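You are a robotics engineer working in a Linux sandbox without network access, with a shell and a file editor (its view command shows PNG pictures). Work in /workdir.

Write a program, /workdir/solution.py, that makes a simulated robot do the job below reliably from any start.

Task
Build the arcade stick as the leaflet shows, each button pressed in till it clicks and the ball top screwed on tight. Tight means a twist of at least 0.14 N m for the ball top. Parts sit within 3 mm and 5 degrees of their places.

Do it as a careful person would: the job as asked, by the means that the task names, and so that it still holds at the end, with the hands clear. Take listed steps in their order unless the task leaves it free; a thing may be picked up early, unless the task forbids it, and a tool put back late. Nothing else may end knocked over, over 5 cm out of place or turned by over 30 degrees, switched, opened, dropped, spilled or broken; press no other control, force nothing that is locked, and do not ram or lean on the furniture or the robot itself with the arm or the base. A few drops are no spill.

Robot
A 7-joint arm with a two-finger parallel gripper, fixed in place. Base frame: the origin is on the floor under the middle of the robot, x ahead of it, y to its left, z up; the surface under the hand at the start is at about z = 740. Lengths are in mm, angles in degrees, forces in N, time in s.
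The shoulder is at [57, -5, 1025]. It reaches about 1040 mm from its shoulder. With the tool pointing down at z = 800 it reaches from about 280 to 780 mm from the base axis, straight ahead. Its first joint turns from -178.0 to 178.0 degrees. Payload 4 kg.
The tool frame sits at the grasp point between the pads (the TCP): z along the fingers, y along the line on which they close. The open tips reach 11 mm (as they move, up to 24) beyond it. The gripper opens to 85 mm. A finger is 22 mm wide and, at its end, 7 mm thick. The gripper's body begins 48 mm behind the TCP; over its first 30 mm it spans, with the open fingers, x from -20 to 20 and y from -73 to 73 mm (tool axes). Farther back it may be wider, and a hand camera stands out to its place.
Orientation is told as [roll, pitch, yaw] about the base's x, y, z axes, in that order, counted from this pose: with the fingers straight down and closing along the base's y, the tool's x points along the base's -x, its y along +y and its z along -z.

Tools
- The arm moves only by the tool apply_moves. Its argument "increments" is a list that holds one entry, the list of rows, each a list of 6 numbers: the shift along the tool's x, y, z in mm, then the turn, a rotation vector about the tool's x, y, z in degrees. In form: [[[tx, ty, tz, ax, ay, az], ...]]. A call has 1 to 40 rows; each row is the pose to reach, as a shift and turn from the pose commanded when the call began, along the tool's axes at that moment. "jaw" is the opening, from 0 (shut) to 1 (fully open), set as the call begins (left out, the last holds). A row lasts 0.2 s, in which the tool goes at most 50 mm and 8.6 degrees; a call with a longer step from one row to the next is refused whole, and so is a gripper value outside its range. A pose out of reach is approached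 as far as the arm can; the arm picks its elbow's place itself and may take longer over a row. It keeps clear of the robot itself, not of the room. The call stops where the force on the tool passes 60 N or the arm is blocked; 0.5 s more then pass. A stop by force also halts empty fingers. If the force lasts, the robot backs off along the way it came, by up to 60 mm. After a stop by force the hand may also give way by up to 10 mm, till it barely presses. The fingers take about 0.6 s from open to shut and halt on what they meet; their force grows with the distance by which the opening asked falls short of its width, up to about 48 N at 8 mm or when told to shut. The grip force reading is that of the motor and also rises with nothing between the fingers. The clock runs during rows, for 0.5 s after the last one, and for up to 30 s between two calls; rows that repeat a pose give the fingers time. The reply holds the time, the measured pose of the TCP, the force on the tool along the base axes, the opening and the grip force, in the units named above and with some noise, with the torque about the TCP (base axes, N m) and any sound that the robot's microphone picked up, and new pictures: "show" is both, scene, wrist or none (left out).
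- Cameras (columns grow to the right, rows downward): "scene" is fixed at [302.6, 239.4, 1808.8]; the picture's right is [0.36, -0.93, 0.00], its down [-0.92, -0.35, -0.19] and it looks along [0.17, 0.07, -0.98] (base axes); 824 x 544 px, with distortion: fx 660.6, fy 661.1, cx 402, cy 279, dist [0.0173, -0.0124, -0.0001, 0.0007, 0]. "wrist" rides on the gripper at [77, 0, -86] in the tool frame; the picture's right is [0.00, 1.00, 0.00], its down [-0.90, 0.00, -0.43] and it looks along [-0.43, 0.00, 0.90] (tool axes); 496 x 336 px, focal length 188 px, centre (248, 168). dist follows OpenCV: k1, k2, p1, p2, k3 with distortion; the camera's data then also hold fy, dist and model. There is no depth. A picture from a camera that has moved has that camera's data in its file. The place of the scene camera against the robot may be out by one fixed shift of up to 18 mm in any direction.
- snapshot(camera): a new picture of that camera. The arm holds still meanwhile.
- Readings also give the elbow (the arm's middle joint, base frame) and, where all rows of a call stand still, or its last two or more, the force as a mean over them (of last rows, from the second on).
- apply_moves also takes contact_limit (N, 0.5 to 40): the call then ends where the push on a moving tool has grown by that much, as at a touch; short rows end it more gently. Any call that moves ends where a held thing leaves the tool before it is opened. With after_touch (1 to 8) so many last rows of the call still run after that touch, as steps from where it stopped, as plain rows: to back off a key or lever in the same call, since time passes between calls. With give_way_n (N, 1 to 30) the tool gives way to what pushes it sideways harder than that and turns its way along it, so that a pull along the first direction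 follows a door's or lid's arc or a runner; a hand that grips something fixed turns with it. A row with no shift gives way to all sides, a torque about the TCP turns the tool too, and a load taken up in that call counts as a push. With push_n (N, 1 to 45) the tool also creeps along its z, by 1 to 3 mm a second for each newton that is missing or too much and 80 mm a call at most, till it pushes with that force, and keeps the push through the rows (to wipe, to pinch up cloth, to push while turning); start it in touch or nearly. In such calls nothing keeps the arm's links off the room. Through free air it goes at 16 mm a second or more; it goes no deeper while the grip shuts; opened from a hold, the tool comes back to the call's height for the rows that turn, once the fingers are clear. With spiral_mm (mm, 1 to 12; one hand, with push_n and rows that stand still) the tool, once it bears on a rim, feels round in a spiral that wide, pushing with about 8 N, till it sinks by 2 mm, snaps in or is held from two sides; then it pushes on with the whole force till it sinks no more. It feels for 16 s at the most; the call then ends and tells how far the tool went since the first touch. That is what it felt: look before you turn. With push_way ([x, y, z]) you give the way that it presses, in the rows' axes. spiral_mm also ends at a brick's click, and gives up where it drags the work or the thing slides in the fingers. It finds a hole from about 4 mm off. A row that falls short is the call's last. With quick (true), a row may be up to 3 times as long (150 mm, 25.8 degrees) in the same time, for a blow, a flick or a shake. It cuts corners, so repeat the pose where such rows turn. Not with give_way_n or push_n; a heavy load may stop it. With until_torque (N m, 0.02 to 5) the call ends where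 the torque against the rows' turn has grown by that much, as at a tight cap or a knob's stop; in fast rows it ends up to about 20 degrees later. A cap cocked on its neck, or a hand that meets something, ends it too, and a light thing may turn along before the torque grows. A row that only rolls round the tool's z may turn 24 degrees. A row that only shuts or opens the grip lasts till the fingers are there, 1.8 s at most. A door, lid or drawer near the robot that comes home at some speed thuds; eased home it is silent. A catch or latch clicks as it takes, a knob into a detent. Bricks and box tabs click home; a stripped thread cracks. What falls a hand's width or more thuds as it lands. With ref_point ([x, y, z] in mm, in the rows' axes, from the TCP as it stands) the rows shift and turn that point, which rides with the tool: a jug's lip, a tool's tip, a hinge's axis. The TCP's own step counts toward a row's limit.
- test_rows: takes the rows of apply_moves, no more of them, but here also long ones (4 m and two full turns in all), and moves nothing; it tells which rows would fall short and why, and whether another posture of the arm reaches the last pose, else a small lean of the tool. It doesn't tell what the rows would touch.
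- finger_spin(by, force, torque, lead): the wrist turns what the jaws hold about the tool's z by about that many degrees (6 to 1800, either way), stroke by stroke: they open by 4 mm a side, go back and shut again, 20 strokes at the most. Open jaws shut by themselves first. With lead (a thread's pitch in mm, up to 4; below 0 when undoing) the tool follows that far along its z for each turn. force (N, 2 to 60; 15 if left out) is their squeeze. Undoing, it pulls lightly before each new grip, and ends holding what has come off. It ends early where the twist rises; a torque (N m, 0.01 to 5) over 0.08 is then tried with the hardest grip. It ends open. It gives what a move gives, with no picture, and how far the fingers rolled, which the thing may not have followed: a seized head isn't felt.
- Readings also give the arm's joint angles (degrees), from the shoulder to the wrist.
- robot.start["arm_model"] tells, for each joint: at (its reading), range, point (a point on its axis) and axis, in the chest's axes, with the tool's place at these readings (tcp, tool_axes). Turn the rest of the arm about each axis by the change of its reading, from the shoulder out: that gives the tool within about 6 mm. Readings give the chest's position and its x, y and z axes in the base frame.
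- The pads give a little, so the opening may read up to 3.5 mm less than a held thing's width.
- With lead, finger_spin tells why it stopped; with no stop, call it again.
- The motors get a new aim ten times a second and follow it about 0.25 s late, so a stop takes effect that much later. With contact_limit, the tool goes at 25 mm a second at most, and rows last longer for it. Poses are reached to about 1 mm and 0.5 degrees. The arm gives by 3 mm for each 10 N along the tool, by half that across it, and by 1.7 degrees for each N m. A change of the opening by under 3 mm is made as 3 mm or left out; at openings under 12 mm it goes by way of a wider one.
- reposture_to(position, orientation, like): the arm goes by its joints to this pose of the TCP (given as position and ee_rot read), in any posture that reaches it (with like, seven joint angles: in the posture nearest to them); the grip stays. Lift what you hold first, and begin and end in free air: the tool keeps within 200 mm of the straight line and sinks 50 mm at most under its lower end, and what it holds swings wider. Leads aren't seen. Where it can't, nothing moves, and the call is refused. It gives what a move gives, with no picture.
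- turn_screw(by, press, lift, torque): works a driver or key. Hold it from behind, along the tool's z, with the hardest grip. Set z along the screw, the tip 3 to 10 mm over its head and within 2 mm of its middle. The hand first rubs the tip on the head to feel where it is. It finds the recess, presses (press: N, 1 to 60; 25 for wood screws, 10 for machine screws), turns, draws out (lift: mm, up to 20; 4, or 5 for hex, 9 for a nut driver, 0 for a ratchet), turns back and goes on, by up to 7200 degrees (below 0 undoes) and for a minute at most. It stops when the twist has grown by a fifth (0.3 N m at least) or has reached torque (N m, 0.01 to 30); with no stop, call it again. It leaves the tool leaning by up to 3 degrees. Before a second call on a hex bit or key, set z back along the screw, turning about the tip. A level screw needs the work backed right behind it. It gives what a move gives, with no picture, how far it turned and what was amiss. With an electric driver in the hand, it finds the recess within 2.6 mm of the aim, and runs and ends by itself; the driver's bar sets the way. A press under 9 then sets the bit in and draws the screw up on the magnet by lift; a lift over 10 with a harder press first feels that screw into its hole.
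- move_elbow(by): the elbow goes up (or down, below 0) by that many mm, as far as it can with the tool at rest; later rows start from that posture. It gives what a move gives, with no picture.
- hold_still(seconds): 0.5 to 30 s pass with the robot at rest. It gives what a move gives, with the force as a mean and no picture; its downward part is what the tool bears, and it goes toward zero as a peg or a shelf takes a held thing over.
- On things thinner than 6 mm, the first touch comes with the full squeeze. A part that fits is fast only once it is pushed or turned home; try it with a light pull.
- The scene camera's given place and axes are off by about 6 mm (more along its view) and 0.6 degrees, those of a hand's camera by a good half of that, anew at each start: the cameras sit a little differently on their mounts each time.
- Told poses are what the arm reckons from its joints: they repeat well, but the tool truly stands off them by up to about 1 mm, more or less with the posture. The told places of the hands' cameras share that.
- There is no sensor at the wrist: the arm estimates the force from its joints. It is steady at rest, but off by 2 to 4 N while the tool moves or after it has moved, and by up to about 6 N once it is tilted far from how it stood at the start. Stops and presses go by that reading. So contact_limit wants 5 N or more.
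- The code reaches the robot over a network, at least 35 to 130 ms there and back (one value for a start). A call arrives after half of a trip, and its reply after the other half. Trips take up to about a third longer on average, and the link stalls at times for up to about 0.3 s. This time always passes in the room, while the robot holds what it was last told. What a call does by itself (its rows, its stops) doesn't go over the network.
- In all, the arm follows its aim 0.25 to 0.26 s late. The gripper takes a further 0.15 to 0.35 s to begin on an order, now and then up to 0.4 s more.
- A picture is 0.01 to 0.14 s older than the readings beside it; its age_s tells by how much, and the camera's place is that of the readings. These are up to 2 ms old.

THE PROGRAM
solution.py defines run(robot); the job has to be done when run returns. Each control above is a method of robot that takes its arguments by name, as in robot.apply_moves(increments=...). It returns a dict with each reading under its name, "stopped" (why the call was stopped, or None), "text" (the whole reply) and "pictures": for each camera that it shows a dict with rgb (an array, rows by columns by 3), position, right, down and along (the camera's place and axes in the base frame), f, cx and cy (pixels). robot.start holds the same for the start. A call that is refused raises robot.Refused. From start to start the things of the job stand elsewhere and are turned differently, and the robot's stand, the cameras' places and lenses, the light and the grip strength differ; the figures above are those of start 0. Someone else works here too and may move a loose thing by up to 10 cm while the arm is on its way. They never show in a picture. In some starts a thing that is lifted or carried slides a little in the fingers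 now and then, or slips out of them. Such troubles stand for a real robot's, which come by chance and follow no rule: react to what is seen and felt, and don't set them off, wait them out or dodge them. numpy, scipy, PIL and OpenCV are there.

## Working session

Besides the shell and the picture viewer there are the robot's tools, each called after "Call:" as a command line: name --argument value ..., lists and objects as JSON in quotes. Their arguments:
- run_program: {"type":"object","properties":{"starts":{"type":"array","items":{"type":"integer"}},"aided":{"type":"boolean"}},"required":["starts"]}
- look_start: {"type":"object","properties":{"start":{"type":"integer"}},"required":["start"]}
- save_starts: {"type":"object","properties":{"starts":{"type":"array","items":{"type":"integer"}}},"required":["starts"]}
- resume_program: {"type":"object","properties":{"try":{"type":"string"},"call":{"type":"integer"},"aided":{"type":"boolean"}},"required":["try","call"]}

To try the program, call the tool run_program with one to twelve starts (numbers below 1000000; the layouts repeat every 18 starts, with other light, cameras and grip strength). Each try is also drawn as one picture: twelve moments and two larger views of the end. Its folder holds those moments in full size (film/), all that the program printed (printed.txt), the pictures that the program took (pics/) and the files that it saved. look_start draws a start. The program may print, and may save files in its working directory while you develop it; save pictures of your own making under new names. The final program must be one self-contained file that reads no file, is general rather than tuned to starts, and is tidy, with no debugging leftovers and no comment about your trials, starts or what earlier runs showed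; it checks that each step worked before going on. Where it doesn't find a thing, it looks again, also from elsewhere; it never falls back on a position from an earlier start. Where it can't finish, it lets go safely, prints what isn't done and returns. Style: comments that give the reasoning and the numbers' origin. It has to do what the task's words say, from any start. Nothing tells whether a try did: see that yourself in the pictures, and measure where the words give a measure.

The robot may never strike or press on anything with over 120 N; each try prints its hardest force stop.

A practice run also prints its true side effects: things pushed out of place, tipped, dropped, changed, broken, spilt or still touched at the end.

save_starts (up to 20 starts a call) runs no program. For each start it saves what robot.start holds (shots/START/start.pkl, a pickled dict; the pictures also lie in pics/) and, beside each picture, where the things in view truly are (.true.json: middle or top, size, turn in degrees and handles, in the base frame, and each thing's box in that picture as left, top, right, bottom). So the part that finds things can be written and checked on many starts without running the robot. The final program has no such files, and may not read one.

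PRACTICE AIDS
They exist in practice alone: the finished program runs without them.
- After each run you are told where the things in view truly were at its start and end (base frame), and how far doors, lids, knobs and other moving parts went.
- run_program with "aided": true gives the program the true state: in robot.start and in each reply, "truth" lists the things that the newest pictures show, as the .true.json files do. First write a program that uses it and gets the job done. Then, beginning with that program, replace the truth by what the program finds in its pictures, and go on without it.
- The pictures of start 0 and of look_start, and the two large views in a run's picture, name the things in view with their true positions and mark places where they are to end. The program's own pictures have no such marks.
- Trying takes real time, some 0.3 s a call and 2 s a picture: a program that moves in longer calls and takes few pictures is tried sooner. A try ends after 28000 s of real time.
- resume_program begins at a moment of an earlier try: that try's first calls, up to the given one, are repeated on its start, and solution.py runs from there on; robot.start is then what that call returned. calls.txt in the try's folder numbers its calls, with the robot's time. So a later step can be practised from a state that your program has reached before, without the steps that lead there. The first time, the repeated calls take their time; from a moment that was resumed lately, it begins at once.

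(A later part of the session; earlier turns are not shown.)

View /workdir/dev/m0.png

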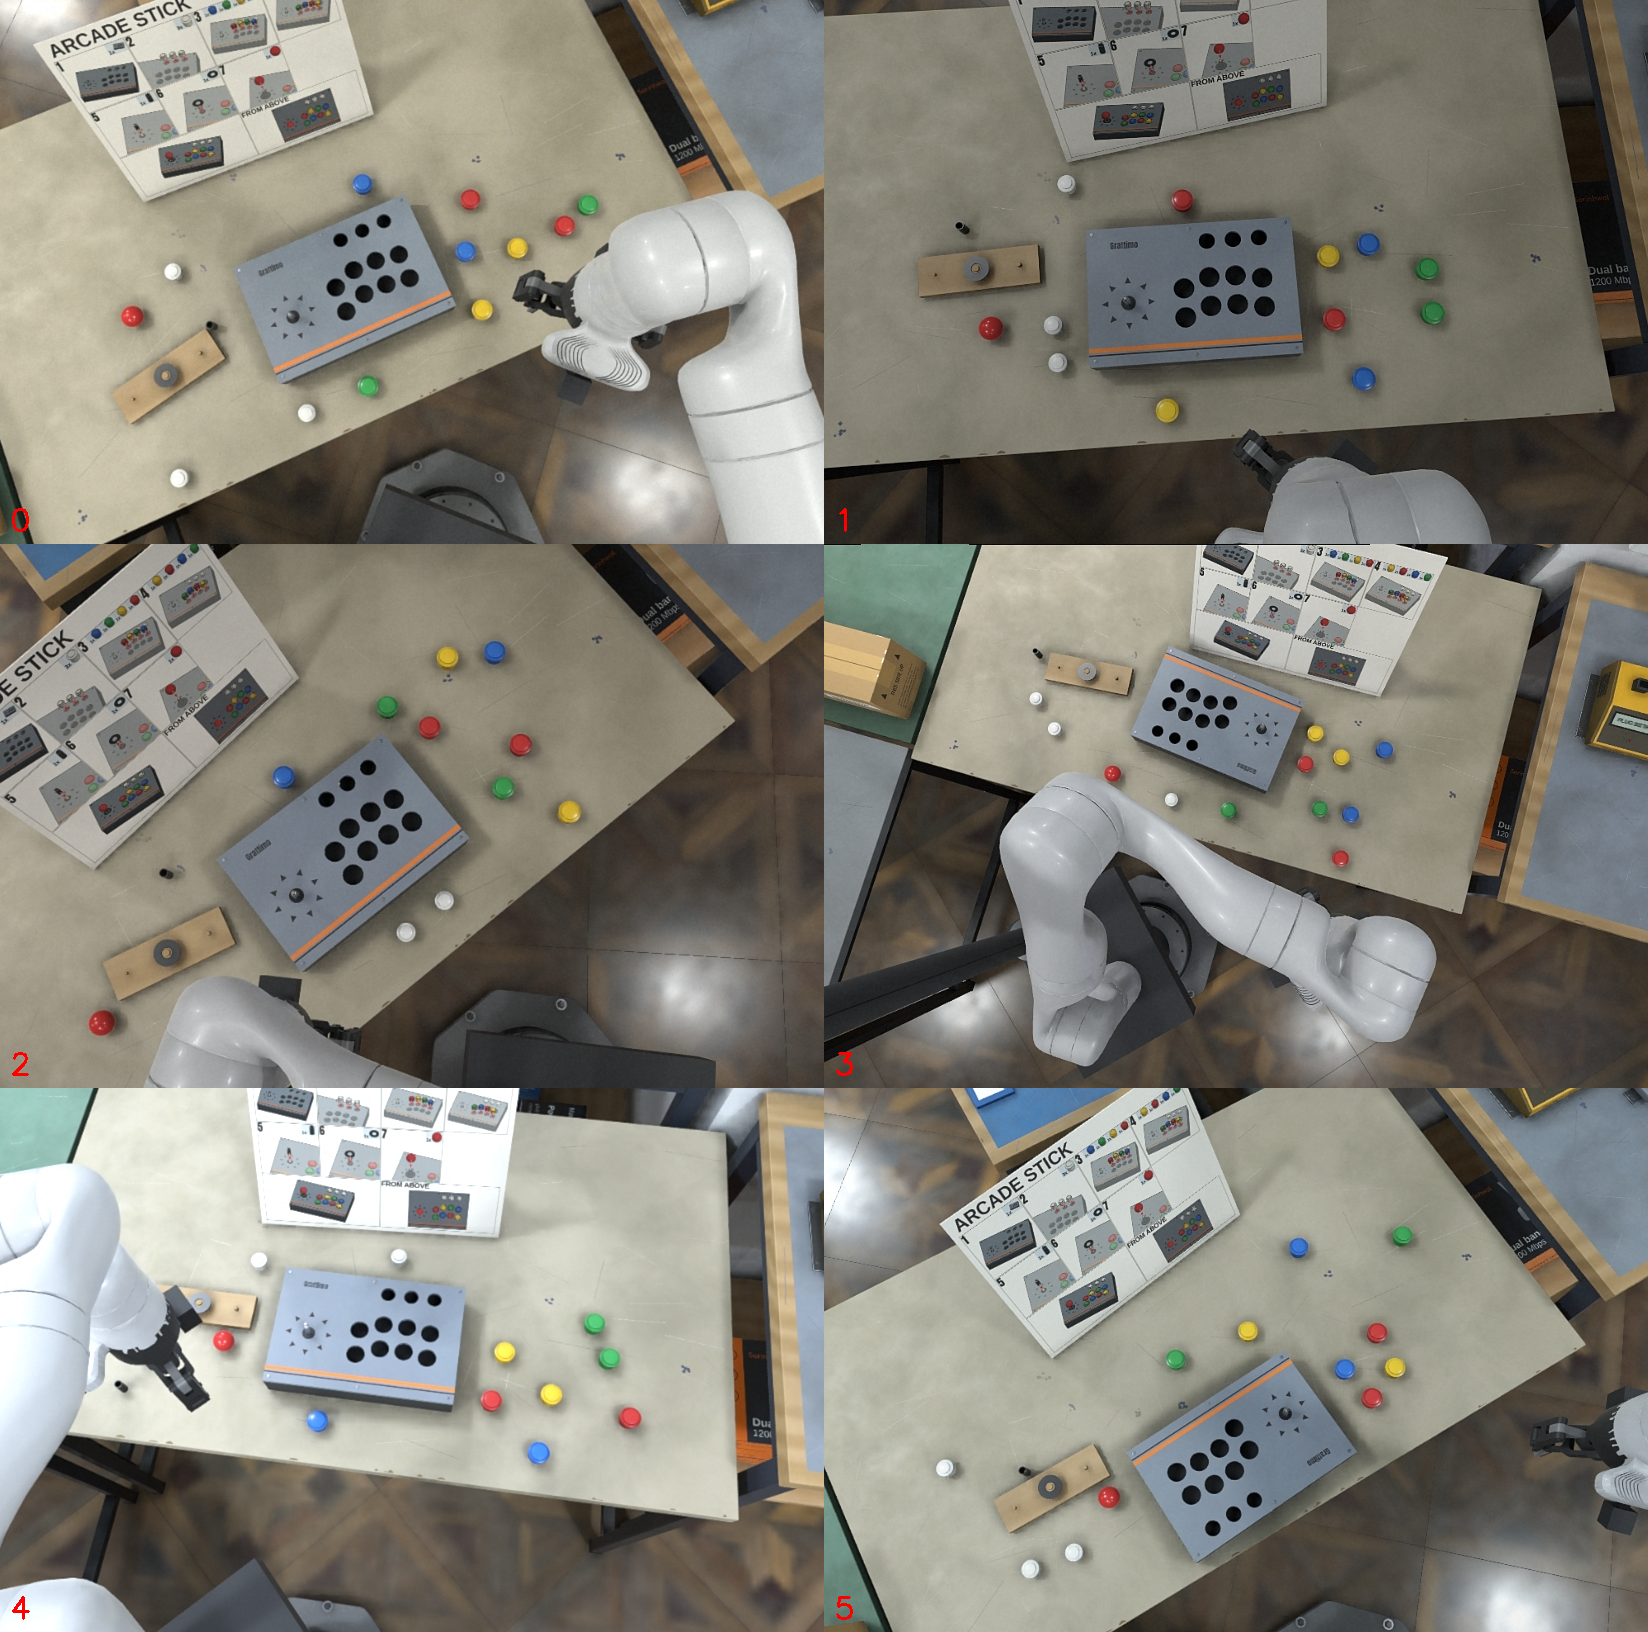

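View /workdir/dev/m6.png

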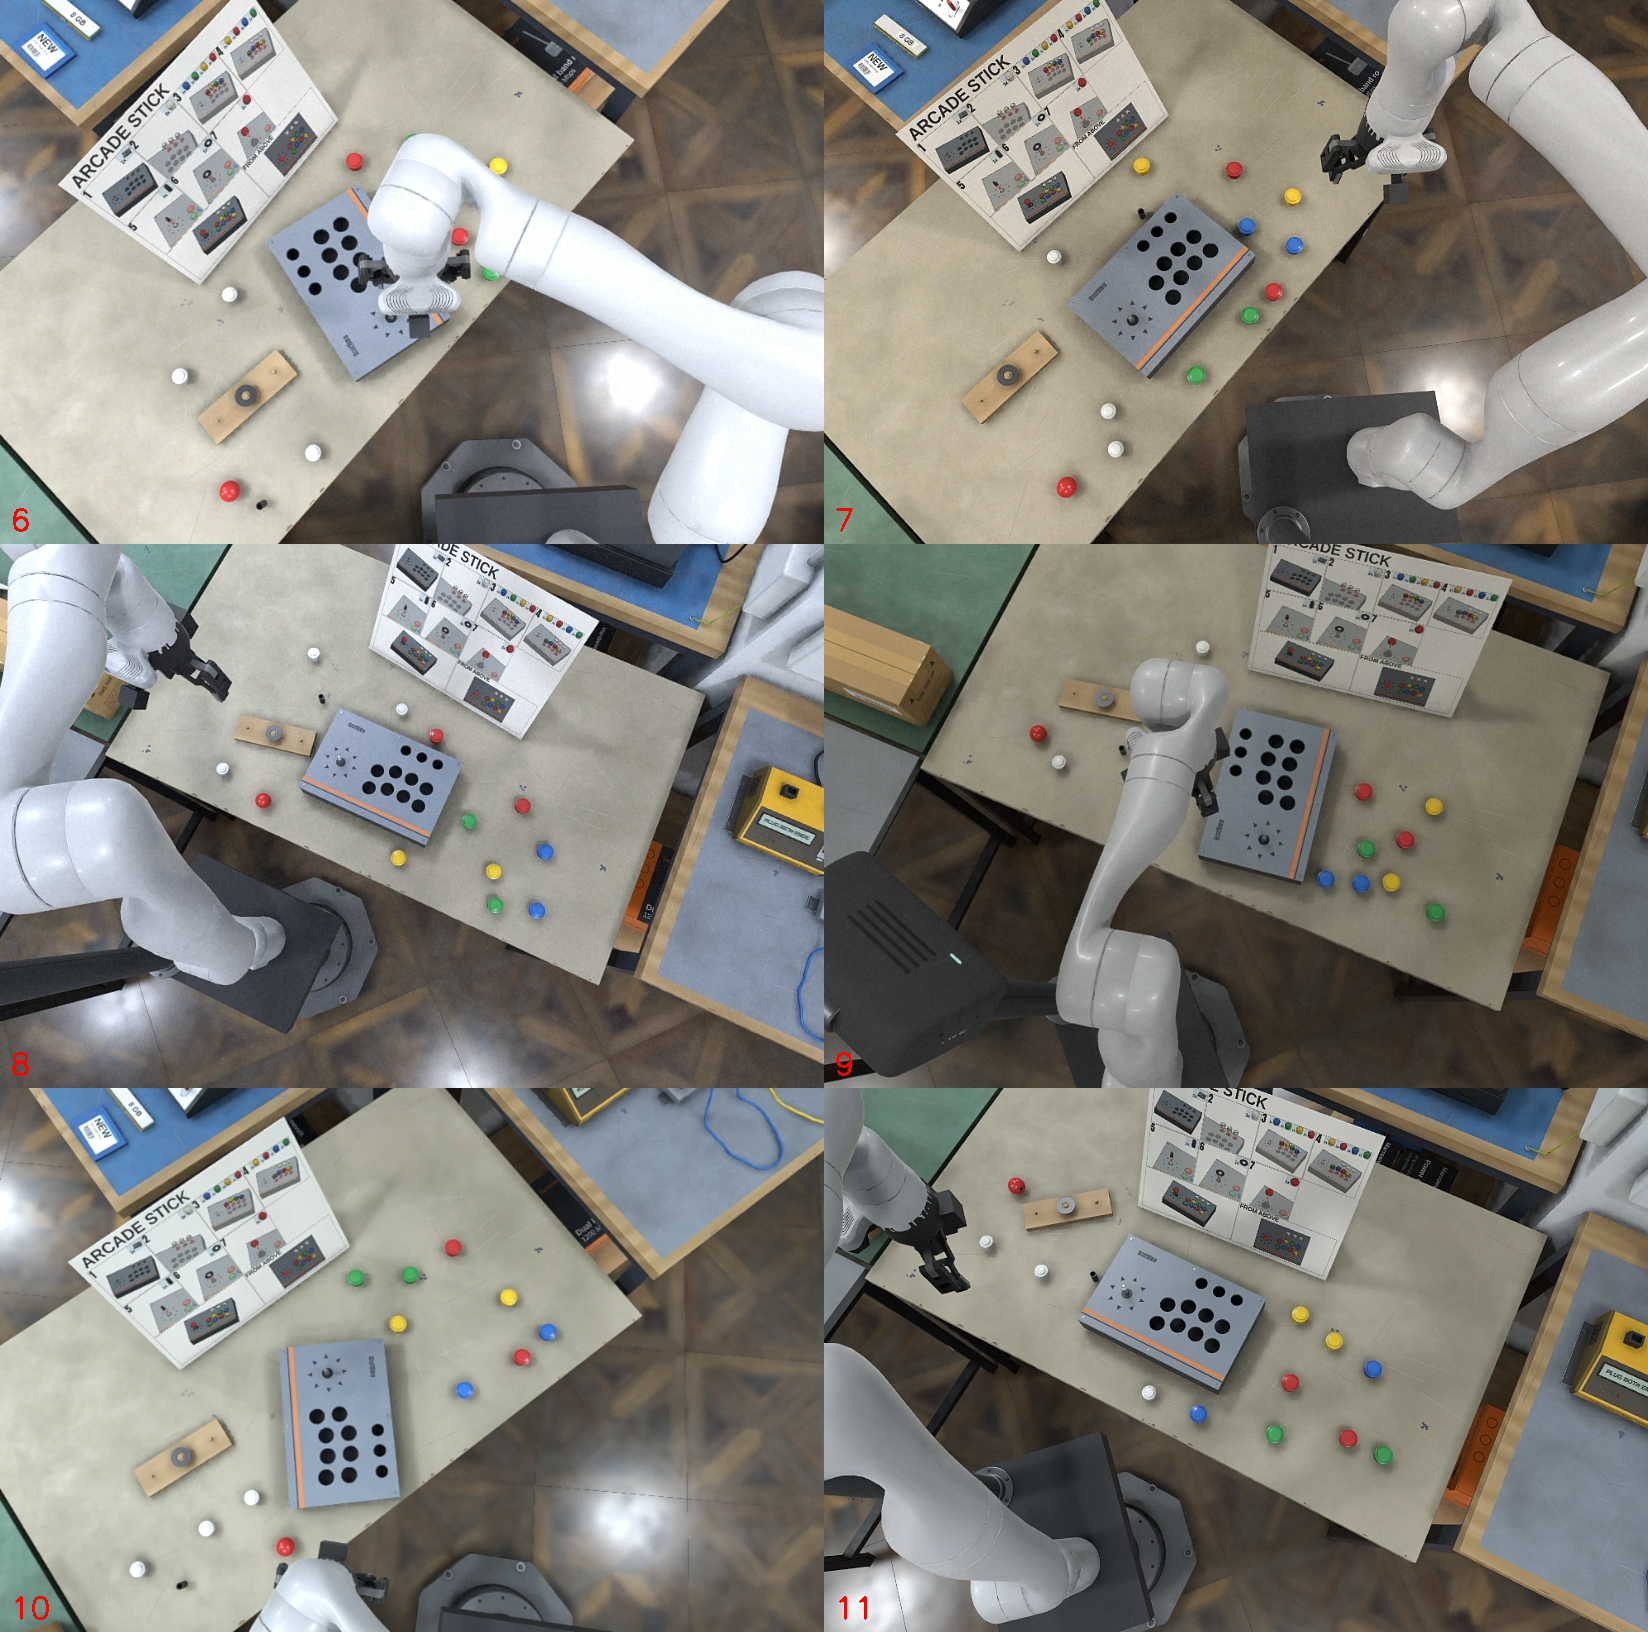

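View /workdir/dev/m12.png

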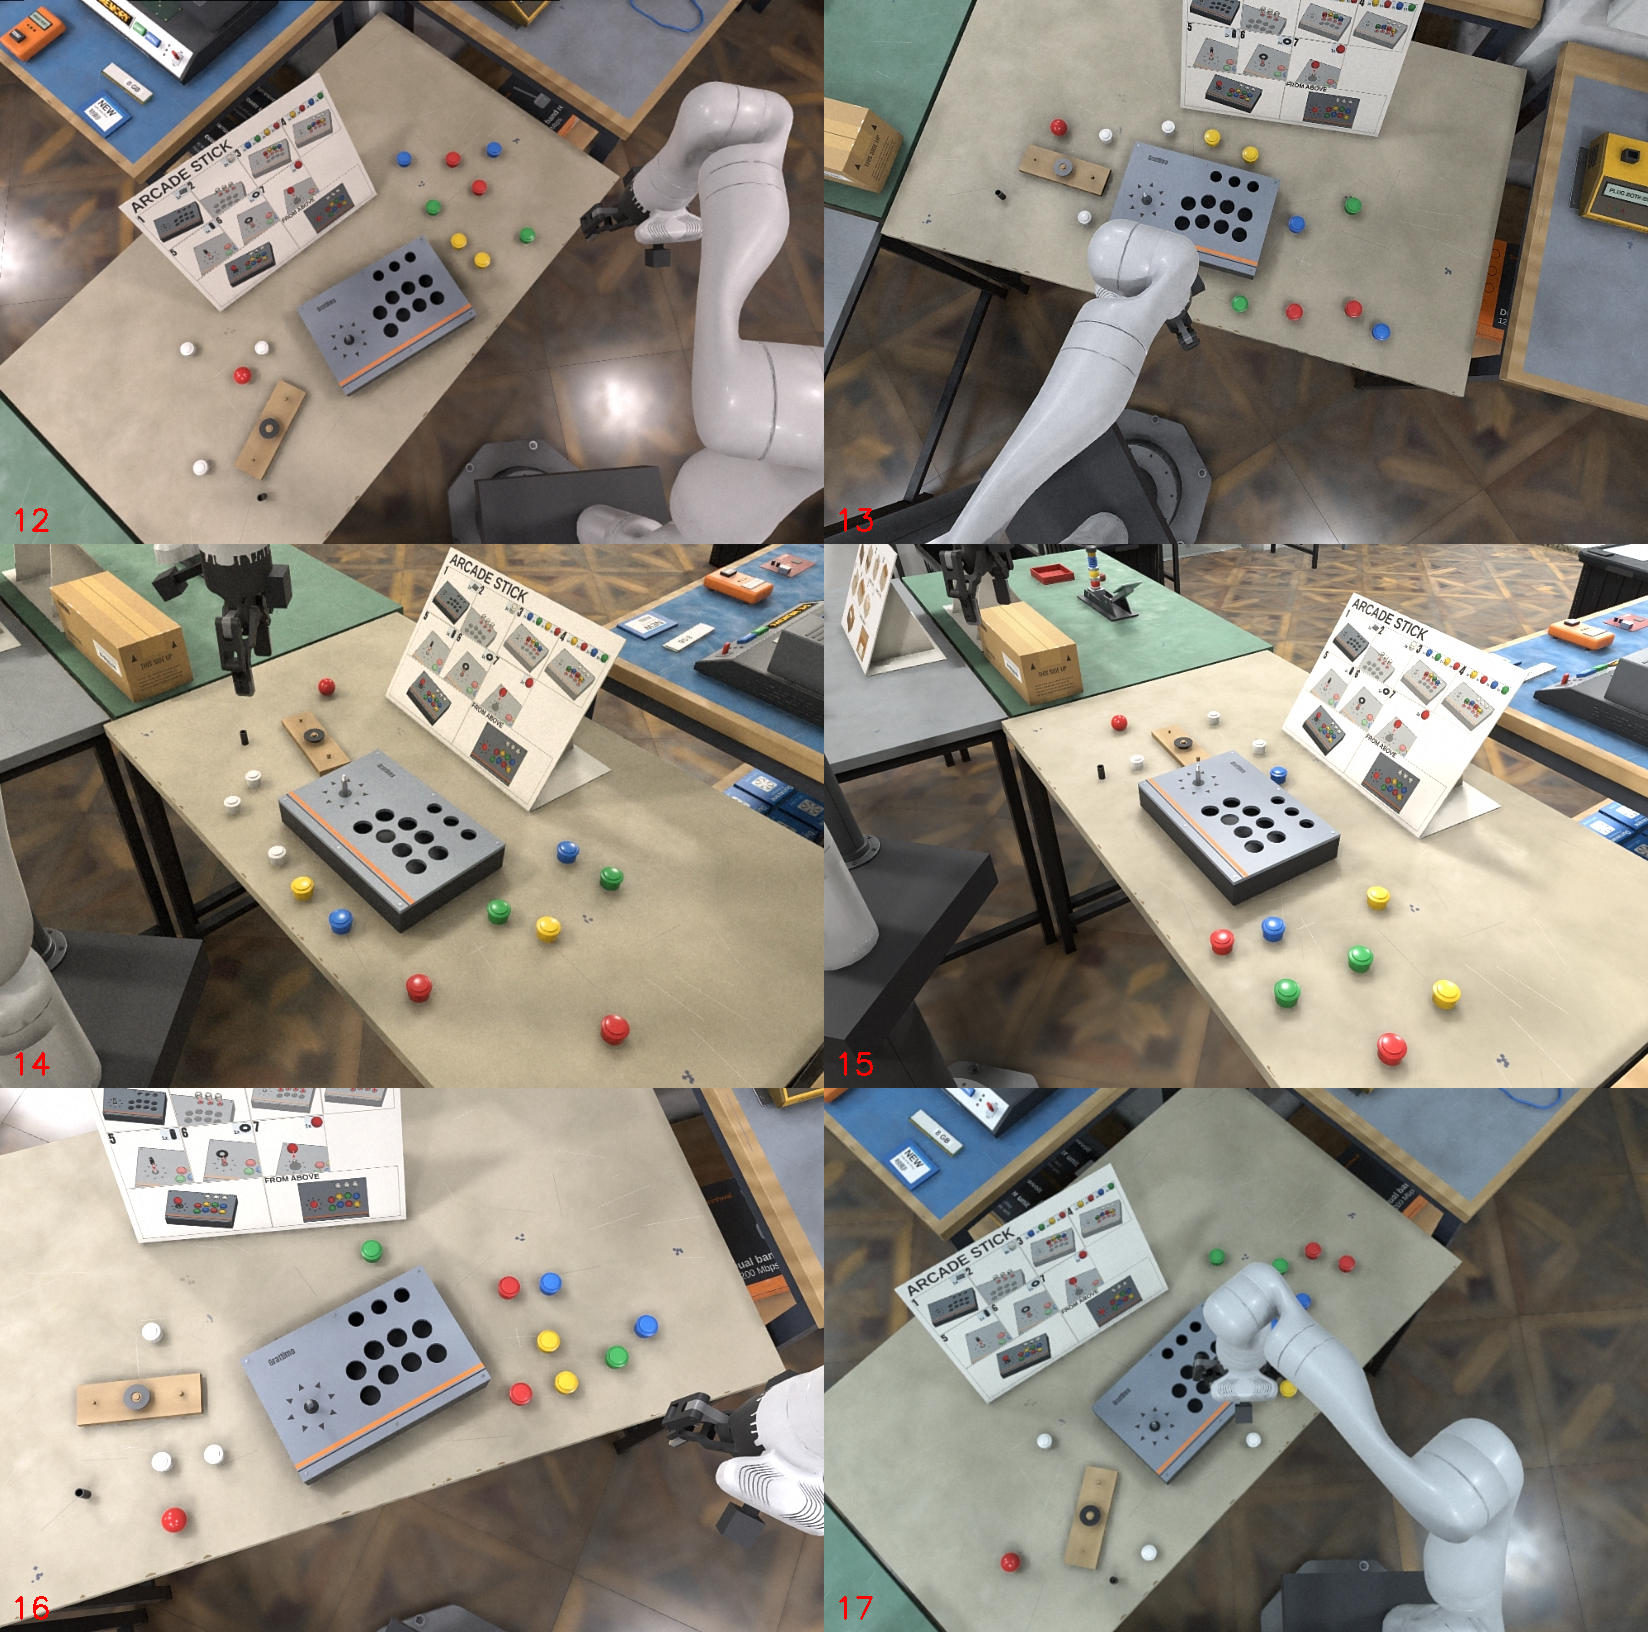

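```bash
cd /workdir; cat > dev/t.py <<'E'
import pickle, numpy as np, cv2, json
for i in range(18):
    t=json.load(open(f'shots/{i}/pics/000_scene.true.json'))
    print(i,[ (x['name'],x['centre'],x['size'],x['yaw']) for x in t['things'] if 'button' not in x['name']], len(t['things']))
boxes={0:(20,0,390,210),2:(0,0,310,330),4:(240,0,530,160),5:(110,0,420,280),14:(380,0,630,270),16:(90,0,420,160)}
ims=[]
for i,b in boxes.items():
    s=pickle.load(open(f'shots/{i}/start.pkl','rb'))
    im=s['pictures']['scene']['rgb'][b[1]:b[3],b[0]:b[2],::-1]
    k=min(900/im.shape[1],640/im.shape[0])
    im=cv2.resize(im,None,fx=k,fy=k,interpolation=cv2.INTER_CUBIC)
    c=np.zeros((640,900,3),np.uint8); c[:im.shape[0],:im.shape[1]]=im[:640,:900]
    ims.append(c)
cv2.imwrite('dev/l.png',np.vstack([np.hstack(ims[j*2:j*2+2]) for j in range(3)]))
E
python3 dev/t.py
```

```text
0 [('arcade stick case', [431.0, 389.0, 784.0], [300.0, 200.0, 88.0], -45.0), ('shaft sleeve', [300.0, 571.0, 753.0], [13.0, 12.0, 26.0], -16.0), ('dust washer', [200.0, 605.0, 762.0], [38.0, 36.0, 2.0], -34.0), ('ball top', [267.0, 697.0, 757.0], [35.0, 35.0, 34.0], -1.0)] 15
1 [('arcade stick case', [431.0, 531.0, 784.0], [300.0, 200.0, 88.0], -45.0), ('shaft sleeve', [279.0, 863.0, 753.0], [13.0, 12.0, 26.0], 99.0), ('dust washer', [249.0, 799.0, 762.0], [38.0, 36.0, 2.0], -42.0), ('ball top', [200.0, 721.0, 757.0], [35.0, 35.0, 34.0], 53.0)] 15
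2 [('arcade stick case', [396.0, 424.0, 784.0], [300.0, 200.0, 88.0], -45.0), ('shaft sleeve', [336.0, 680.0, 753.0], [13.0, 12.0, 26.0], 63.0), ('dust washer', [224.0, 656.0, 762.0], [38.0, 36.0, 2.0], -57.0), ('ball top', [119.0, 730.0, 757.0], [35.0, 35.0, 34.0], -35.0), ('peg block', [224.0, 656.0, 752.0], [180.0, 60.0, 25.0], -57.0)] 16
3 [('arcade stick case', [499.0, 374.0, 784.0], [300.0, 200.0, 88.0], 128.0), ('shaft sleeve', [237.0, 693.0, 753.0], [13.0, 12.0, 26.0], 21.0), ('dust washer', [312.0, 602.0, 762.0], [38.0, 36.0, 2.0], -40.0), ('ball top', [255.0, 385.0, 757.0], [35.0, 35.0, 34.0], -38.0)] 15
4 [('arcade stick case', [502.0, 389.0, 784.0], [300.0, 200.0, 88.0], -45.0), ('shaft sleeve', [140.0, 570.0, 753.0], [13.0, 12.0, 26.0], 104.0), ('dust washer', [318.0, 615.0, 762.0], [38.0, 36.0, 2.0], -45.0), ('ball top', [314.0, 535.0, 757.0], [35.0, 35.0, 34.0], -48.0), ('peg block', [318.0, 615.0, 752.0], [180.0, 60.0, 25.0], -45.0)] 16
5 [('arcade stick case', [409.0, 369.0, 784.0], [300.0, 200.0, 88.0], 139.0), ('shaft sleeve', [296.0, 701.0, 753.0], [13.0, 12.0, 26.0], 143.0), ('dust washer', [283.0, 651.0, 762.0], [38.0, 36.0, 2.0], -45.0), ('ball top', [291.0, 556.0, 757.0], [35.0, 35.0, 34.0], -46.0)] 15
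6 [('arcade stick case', [546.0, 337.0, 784.0], [300.0, 200.0, 88.0], 31.0), ('shaft sleeve', [171.0, 512.0, 753.0], [13.0, 12.0, 26.0], 98.0), ('dust washer', [352.0, 539.0, 762.0], [38.0, 36.0, 2.0], -51.0), ('ball top', [196.0, 565.0, 757.0], [35.0, 35.0, 34.0], -143.0), ('peg block', [352.0, 539.0, 752.0], [180.0, 60.0, 25.0], -51.0)] 16
7 [('arcade stick case', [396.0, 354.0, 784.0], [300.0, 200.0, 88.0], -45.0), ('shaft sleeve', [547.0, 393.0, 753.0], [13.0, 12.0, 26.0], -120.0), ('dust washer', [244.0, 643.0, 762.0], [38.0, 36.0, 2.0], -49.0), ('ball top', [46.0, 535.0, 757.0], [35.0, 35.0, 34.0], 134.0)] 15
8 [('arcade stick case', [480.0, -80.0, 784.0], [300.0, 200.0, 88.0], -90.0), ('shaft sleeve', [596.0, 129.0, 753.0], [13.0, 12.0, 26.0], 23.0), ('dust washer', [473.0, 187.0, 762.0], [38.0, 36.0, 2.0], -79.0), ('ball top', [325.0, 137.0, 757.0], [35.0, 35.0, 34.0], -101.0), ('peg block', [473.0, 187.0, 752.0], [180.0, 60.0, 25.0], -79.0)] 16
9 [('arcade stick case', [436.0, 380.0, 784.0], [300.0, 200.0, 88.0], 53.0), ('shaft sleeve', [208.0, 577.0, 753.0], [13.0, 12.0, 26.0], -70.0), ('dust washer', [212.0, 690.0, 762.0], [38.0, 36.0, 2.0], -34.0), ('ball top', [65.0, 671.0, 757.0], [35.0, 35.0, 34.0], -130.0)] 15
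10 [('arcade stick case', [474.0, 456.0, 784.0], [300.0, 200.0, 88.0], -166.0), ('shaft sleeve', [145.0, 691.0, 753.0], [13.0, 12.0, 26.0], 61.0), ('dust washer', [369.0, 740.0, 762.0], [38.0, 36.0, 2.0], -49.0), ('ball top', [236.0, 518.0, 757.0], [35.0, 35.0, 34.0], -163.0)] 15
11 [('arcade stick case', [360.0, 389.0, 784.0], [300.0, 200.0, 88.0], -45.0), ('shaft sleeve', [232.0, 518.0, 753.0], [13.0, 12.0, 26.0], -111.0), ('dust washer', [217.0, 685.0, 762.0], [38.0, 36.0, 2.0], -6.0), ('ball top', [129.0, 765.0, 756.0], [35.0, 35.0, 34.0], 31.0), ('peg block', [217.0, 685.0, 752.0], [180.0, 60.0, 25.0], -6.0)] 16
12 [('arcade stick case', [496.0, 366.0, 784.0], [300.0, 200.0, 88.0], -63.0), ('shaft sleeve', [169.0, 622.0, 753.0], [13.0, 12.0, 26.0], 143.0), ('dust washer', [290.0, 606.0, 762.0], [38.0, 36.0, 2.0], -30.0), ('ball top', [396.0, 660.0, 757.0], [35.0, 35.0, 34.0], 169.0)] 15
13 [('arcade stick case', [502.0, 460.0, 784.0], [300.0, 200.0, 88.0], -45.0), ('shaft sleeve', [177.0, 685.0, 753.0], [13.0, 12.0, 26.0], -153.0), ('dust washer', [314.0, 672.0, 762.0], [38.0, 36.0, 2.0], -47.0), ('ball top', [344.0, 757.0, 757.0], [35.0, 35.0, 34.0], 128.0)] 15
14 [('arcade stick case', [396.0, 424.0, 784.0], [300.0, 200.0, 88.0], -45.0), ('shaft sleeve', [107.0, 665.0, 753.0], [13.0, 12.0, 26.0], 27.0), ('dust washer', [235.0, 672.0, 762.0], [38.0, 36.0, 2.0], -56.0), ('ball top', [229.0, 841.0, 756.0], [35.0, 35.0, 34.0], 128.0), ('peg block', [235.0, 672.0, 752.0], [180.0, 60.0, 25.0], -56.0)] 16
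15 [('arcade stick case', [537.0, 354.0, 784.0], [300.0, 200.0, 88.0], -45.0), ('shaft sleeve', [261.0, 463.0, 753.0], [13.0, 12.0, 26.0], 73.0), ('dust washer', [389.0, 586.0, 762.0], [38.0, 36.0, 2.0], -48.0), ('ball top', [233.0, 646.0, 757.0], [35.0, 35.0, 34.0], 13.0)] 15
16 [('arcade stick case', [446.0, 408.0, 784.0], [300.0, 200.0, 88.0], -33.0), ('shaft sleeve', [111.0, 680.0, 753.0], [13.0, 12.0, 26.0], 174.0), ('dust washer', [262.0, 686.0, 762.0], [38.0, 36.0, 2.0], -56.0), ('ball top', [139.0, 545.0, 757.0], [35.0, 35.0, 34.0], -69.0)] 15
17 [('arcade stick case', [502.0, 389.0, 784.0], [300.0, 200.0, 88.0], -45.0), ('shaft sleeve', [158.0, 520.0, 753.0], [13.0, 12.0, 26.0], 163.0), ('dust washer', [272.0, 565.0, 762.0], [38.0, 36.0, 2.0], -12.0), ('ball top', [193.0, 705.0, 757.0], [35.0, 35.0, 34.0], -80.0), ('peg block', [272.0, 565.0, 752.0], [180.0, 60.0, 25.0], -12.0)] 16
```

View /workdir/dev/l.png

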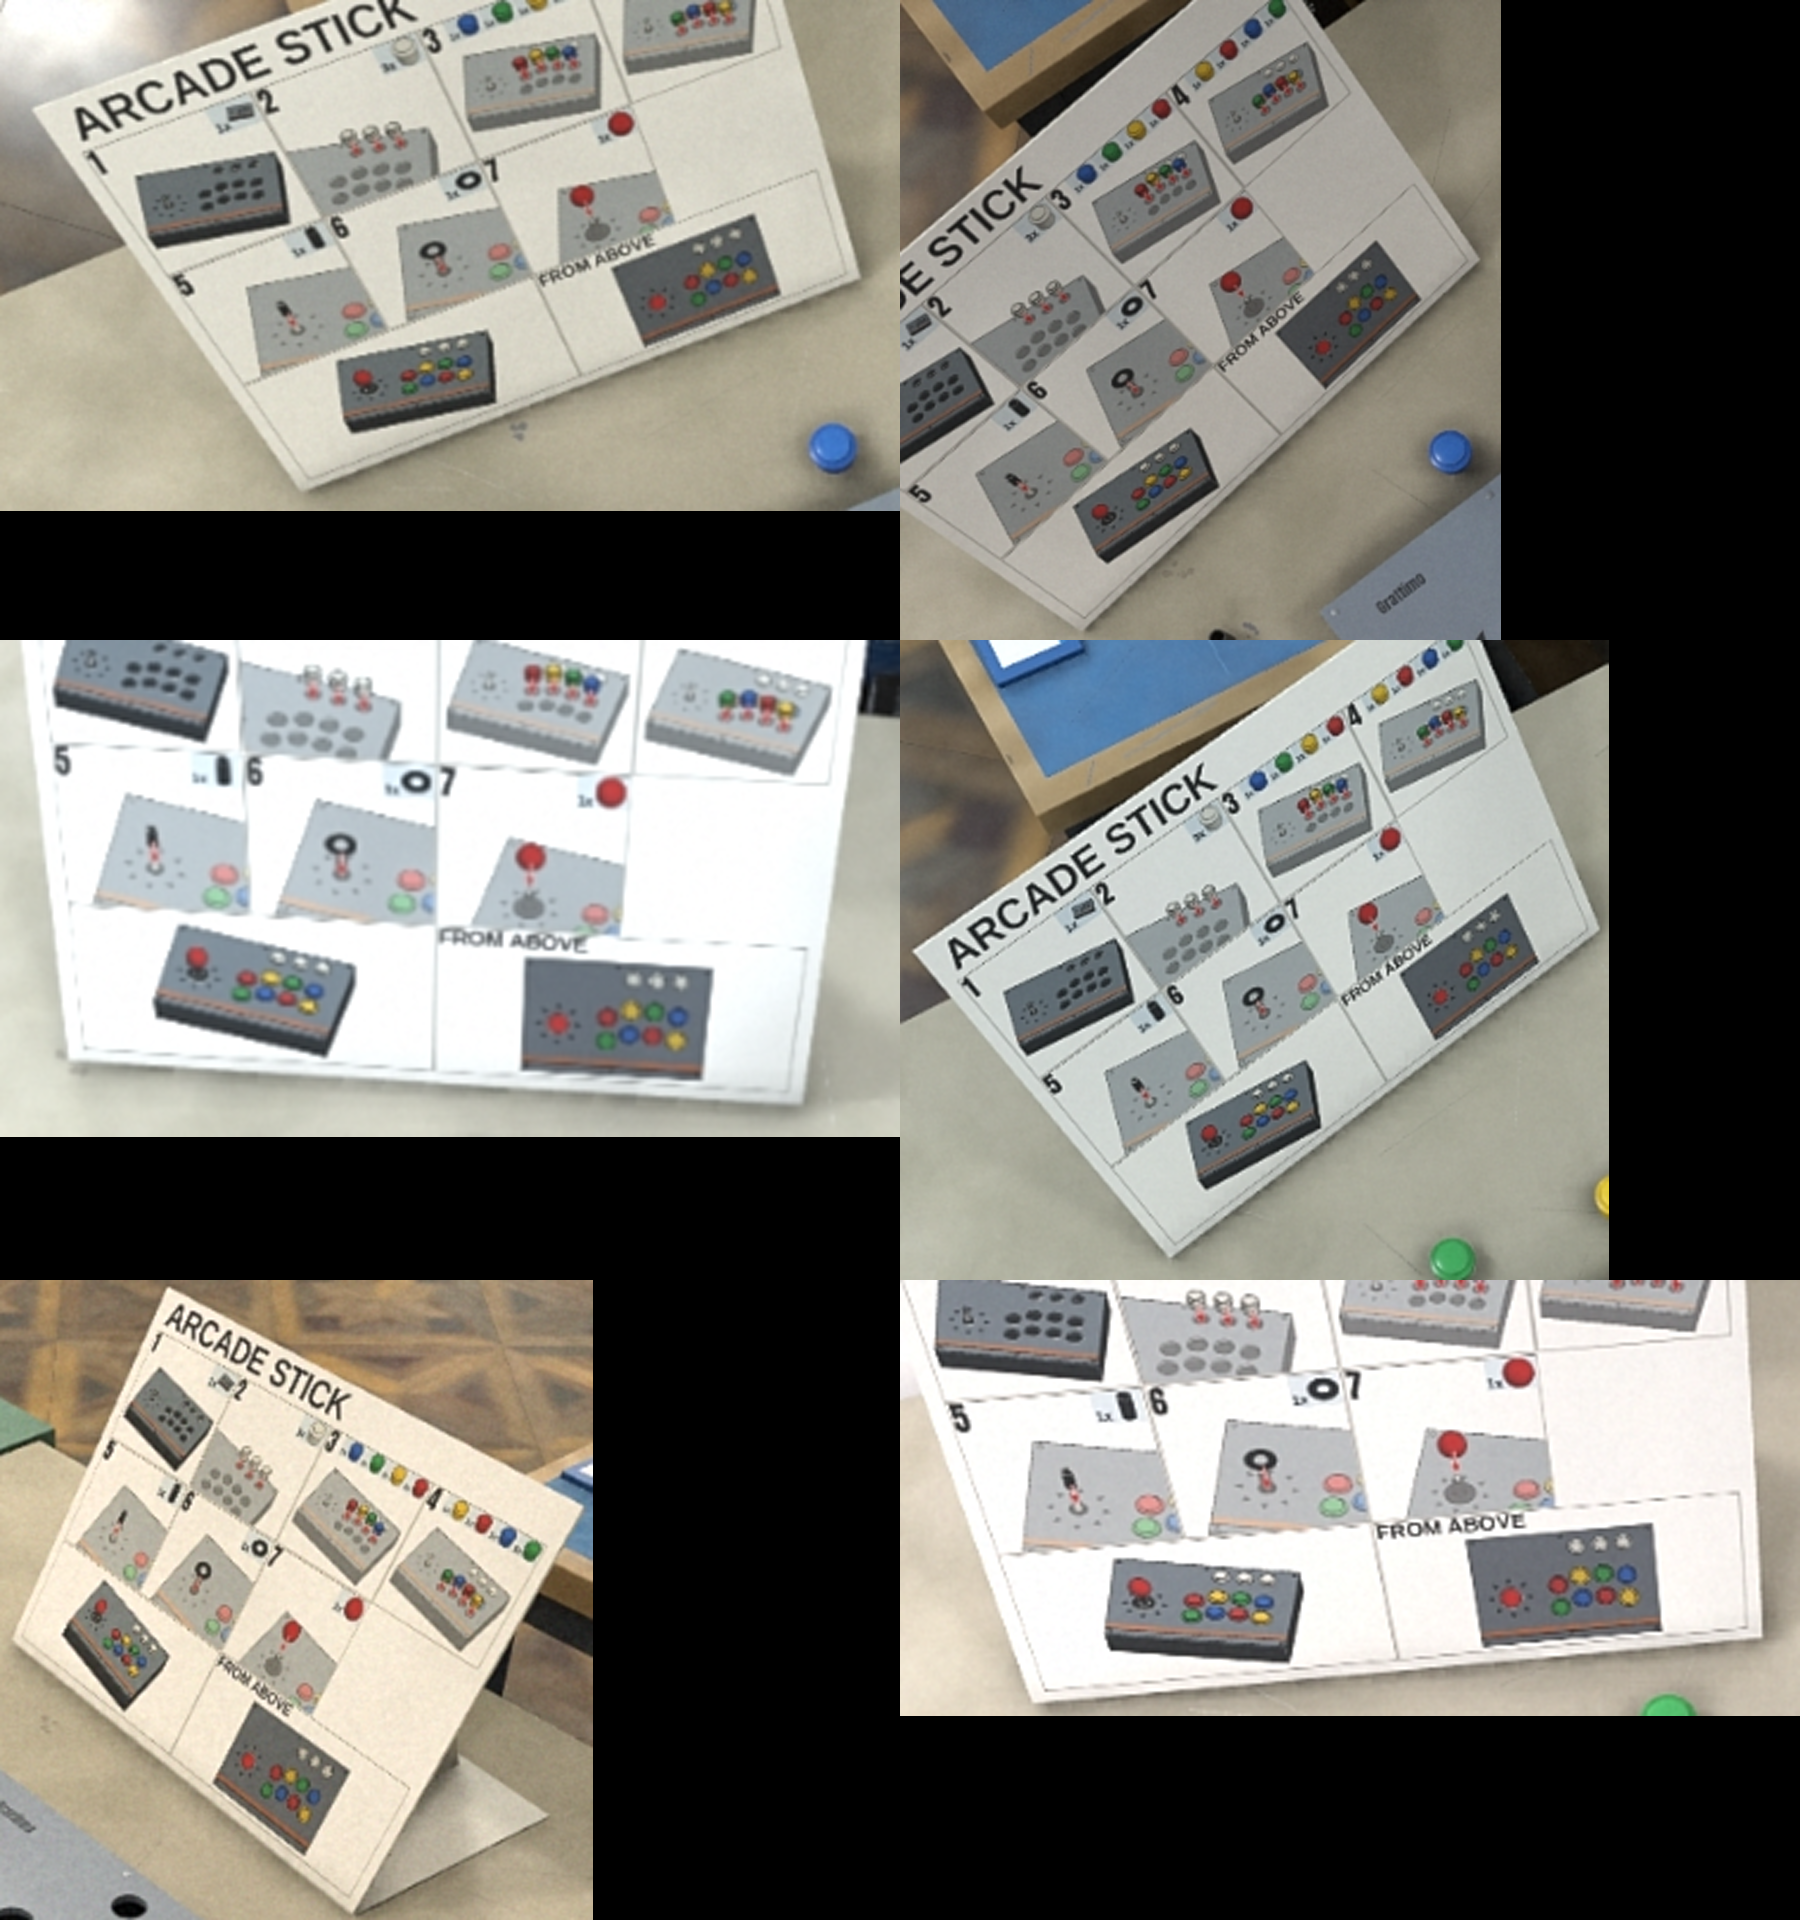

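```bash
cd /workdir; cat > dev/t.py <<'E'
import pickle, numpy as np, cv2, json
for i in range(18):
    t=json.load(open(f'shots/{i}/pics/000_scene.true.json'))
    print(i,' '.join(f"{x['name'][:3]}{x['name'].split()[-1][:2]}:{np.hypot(x['centre'][0]-60,x['centre'][1]):.0f}"+(f"(t{x['tilt']})" if x['tilt'] else '') for x in t['things']))
E
python3 dev/t.py
cat > dev/base.py <<'E'
import numpy as np, cv2, pickle, time
from scipy.spatial.transform import Rotation as Rot
R0=np.diag([-1.,1.,-1.])
def rot_of(rpy): return Rot.from_euler('xyz',rpy,degrees=True).as_matrix()@R0
def rpy_of(R): return Rot.from_matrix(R@R0).as_euler('xyz',degrees=True)
def tool(yaw,lean=0.):
    # lean>0: tips point toward tool +x (the camera side)
    return rot_of([0,0,yaw])@Rot.from_euler('y',lean,degrees=True).as_matrix()
def az(p): return np.degrees(np.arctan2(p[1],p[0]-60))
class Arm:
    def __init__(s,robot):
        s.r=robot; s.log=[]; s.take(robot.start)
    def take(s,r,tag=''):
        s.last=r; s.p=np.array(r['position'],float); s.R=rot_of(r['ee_rot'])
        s.log.append({k:v for k,v in r.items()}|{'tag':tag})
        return r
    def go(s,p,R=None,step=40.,tag='',hold=0,**kw):
        R=s.R if R is None else R
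        d=s.R.T@(np.array(p,float)-s.p); w=Rot.from_matrix(s.R.T@R).as_rotvec(degrees=True)
        n=int(max(1,np.ceil(np.linalg.norm(d)/step),np.ceil(np.linalg.norm(w)/8.)))
        rows=[[*(d*k/n),*(w*k/n)] for k in range(1,n+1)]
        rows+=[rows[-1]]*hold
        rows=[[float(x) for x in r] for r in rows]
        r=s.take(s.r.apply_moves(increments=[rows],**kw),tag)
        print(tag,'err',np.round(s.p-p,2),np.round(Rot.from_matrix(R.T@s.R).as_rotvec(degrees=True),2),'q',r['joint angles'],'F',r['wrist_force'],'w',r['gripper_width'],r['grasp_force'],r['stopped'],r['time_s'])
        return r
    def snap(s,cam='wrist',tag=''):
        r=s.r.snapshot(camera=cam)
        s.log.append({k:v for k,v in r.items()}|{'tag':tag})
        return r
    def save(s): pickle.dump(s.log,open('log.pkl','wb'))
E
cat > dev/e1.py <<'E'
def run(robot):
    a=Arm(robot)
    try:
        T={}
        for t in robot.start['truth']: T.setdefault(t['name'],[]).append(t)
        c=np.array(T['arcade stick case'][0]['centre']); A=az(c)
        r=robot.reposture_to(position=[c[0]-60,c[1]-60,1000.],orientation=[0,0,float(A-180)],like=[A,30,0,80,0,70,0])
        print(r['text']); a.take(r)
        for dy in (0,-70,70):
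            a.go([c[0],c[1],900],tool(A-180+dy),tag='case')
            r=a.snap(tag='case')
        print(r['text'], r.keys())
        for dx,dy in ((40,-40),(-50,50)):
            a.go([c[0]+dx,c[1]+dy,855],tool(A-180),tag='case2',show='wrist',hold=2)
        for n in ('shaft sleeve','dust washer','ball top','white button','yellow button'):
            p=np.array(T[n][0]['centre'] if 'button' not in n else T[n][-1]['centre'])
            a.go([*a.p[:2],900]); a.go([*p[:2],900],tool(az(p)-180))
            a.go([*p[:2],800],tag=n,show='wrist',hold=2)
        a.go([*p[:2],800],jaw=0.45,tag='jaw',show='wrist',hold=6)
        r=a.go([*p[:2],800],jaw=0.0,tag='jaw',show='both',hold=6)
        print(r['text'])
        print(robot.test_rows(increments=[[[100,0,0,0,0,0],[500,0,0,0,0,0]]]))
    finally: a.save()
E
cat dev/base.py dev/e1.py > solution.py
```

```text
0 arcca:538 shasl:619 duswa:621 redbu:641 yelbu:559 grebu:383 blubu:698 grebu:653 blubu:551 redbu:609 yelbu:453 whibu:520 whibu:730 whibu:409 balto:727
1 arcca:648 shasl:890 duswa:821 redbu:795 yelbu:499 grebu:633 blubu:714 grebu:696 blubu:513 redbu:594 yelbu:689 whibu:686 whibu:635 whibu:875 balto:734
2 arcca:541 shasl:734 duswa:676 redbu:560 yelbu:724 grebu:688 blubu:688 grebu:502 blubu:714 redbu:629 yelbu:446 whibu:392 whibu:396 whibu:543 balto:732 pegbl:676
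3 arcca:577 shasl:715 duswa:653 redbu:592 yelbu:652 grebu:546 blubu:588 grebu:420 blubu:729 redbu:520 yelbu:656 whibu:618 whibu:392 whibu:546 balto:432
4 arcca:589 shasl:576 duswa:667 redbu:570 yelbu:653 grebu:781 blubu:444 grebu:747 blubu:547 redbu:694 yelbu:635 whibu:753 whibu:732 whibu:609 balto:592 pegbl:667
5 arcca:508 shasl:740 duswa:688 redbu:641 yelbu:691 grebu:703 blubu:815 grebu:820 blubu:583 redbu:528 yelbu:577 whibu:852 whibu:647 whibu:599 balto:602
6 arcca:591 shasl:524 duswa:613 redbu:802 yelbu:708 grebu:793 blubu:653 grebu:503 blubu:727 redbu:583 yelbu:706 whibu:735 whibu:744 whibu:464 balto:581 pegbl:613
7 arcca:488 shasl:626 duswa:669 redbu:605 yelbu:509 grebu:328 blubu:409 grebu:343 blubu:480 redbu:340 yelbu:708 whibu:474 whibu:452 whibu:696 balto:535
8 arcca:428 shasl:551 duswa:453 redbu:630 yelbu:510 grebu:497 blubu:583 grebu:508 blubu:633 redbu:583 yelbu:333 whibu:591 whibu:658 whibu:385 balto:298 pegbl:453
9 arcca:535 shasl:596 duswa:707 redbu:637 yelbu:705 grebu:580 blubu:497 grebu:552 blubu:455 redbu:618 yelbu:542 whibu:619 whibu:599 whibu:812 balto:671
10 arcca:616 shasl:696 duswa:802 redbu:851 yelbu:729 grebu:851 blubu:655 grebu:816 blubu:559 redbu:604 yelbu:728 whibu:693 whibu:781 whibu:647 balto:547
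11 arcca:491 shasl:546 duswa:703 redbu:510 yelbu:623 grebu:588 blubu:653 grebu:426 blubu:343 redbu:541 yelbu:630 whibu:332 whibu:657 whibu:565 balto:768(t104) pegbl:703
12 arcca:569 shasl:631 duswa:648 redbu:808 yelbu:561 grebu:714 blubu:808 grebu:590 blubu:849 redbu:724 yelbu:619 whibu:868 whibu:755 whibu:732 balto:741
13 arcca:638 shasl:695 duswa:718 redbu:633 yelbu:804 grebu:499 blubu:646 grebu:794 blubu:697 redbu:547 yelbu:791 whibu:808 whibu:784 whibu:608 balto:809
14 arcca:541 shasl:667 duswa:694 redbu:433 yelbu:384 grebu:764 blubu:385 grebu:584 blubu:740 redbu:653 yelbu:632 whibu:559 whibu:412 whibu:489 balto:858(t104) pegbl:694
15 arcca:594 shasl:505 duswa:672 redbu:522 yelbu:754 grebu:704 blubu:744 grebu:610 blubu:593 redbu:736 yelbu:806 whibu:572 whibu:780 whibu:802 balto:669
16 arcca:562 shasl:682 duswa:715 redbu:505 yelbu:531 grebu:752 blubu:683 grebu:590 blubu:652 redbu:671 yelbu:590 whibu:574 whibu:782 whibu:620 balto:551
17 arcca:589 shasl:529 duswa:603 redbu:752 yelbu:485 grebu:734 blubu:621 grebu:800 blubu:647 redbu:712 yelbu:703 whibu:435 whibu:745 whibu:479 balto:717 pegbl:603
```

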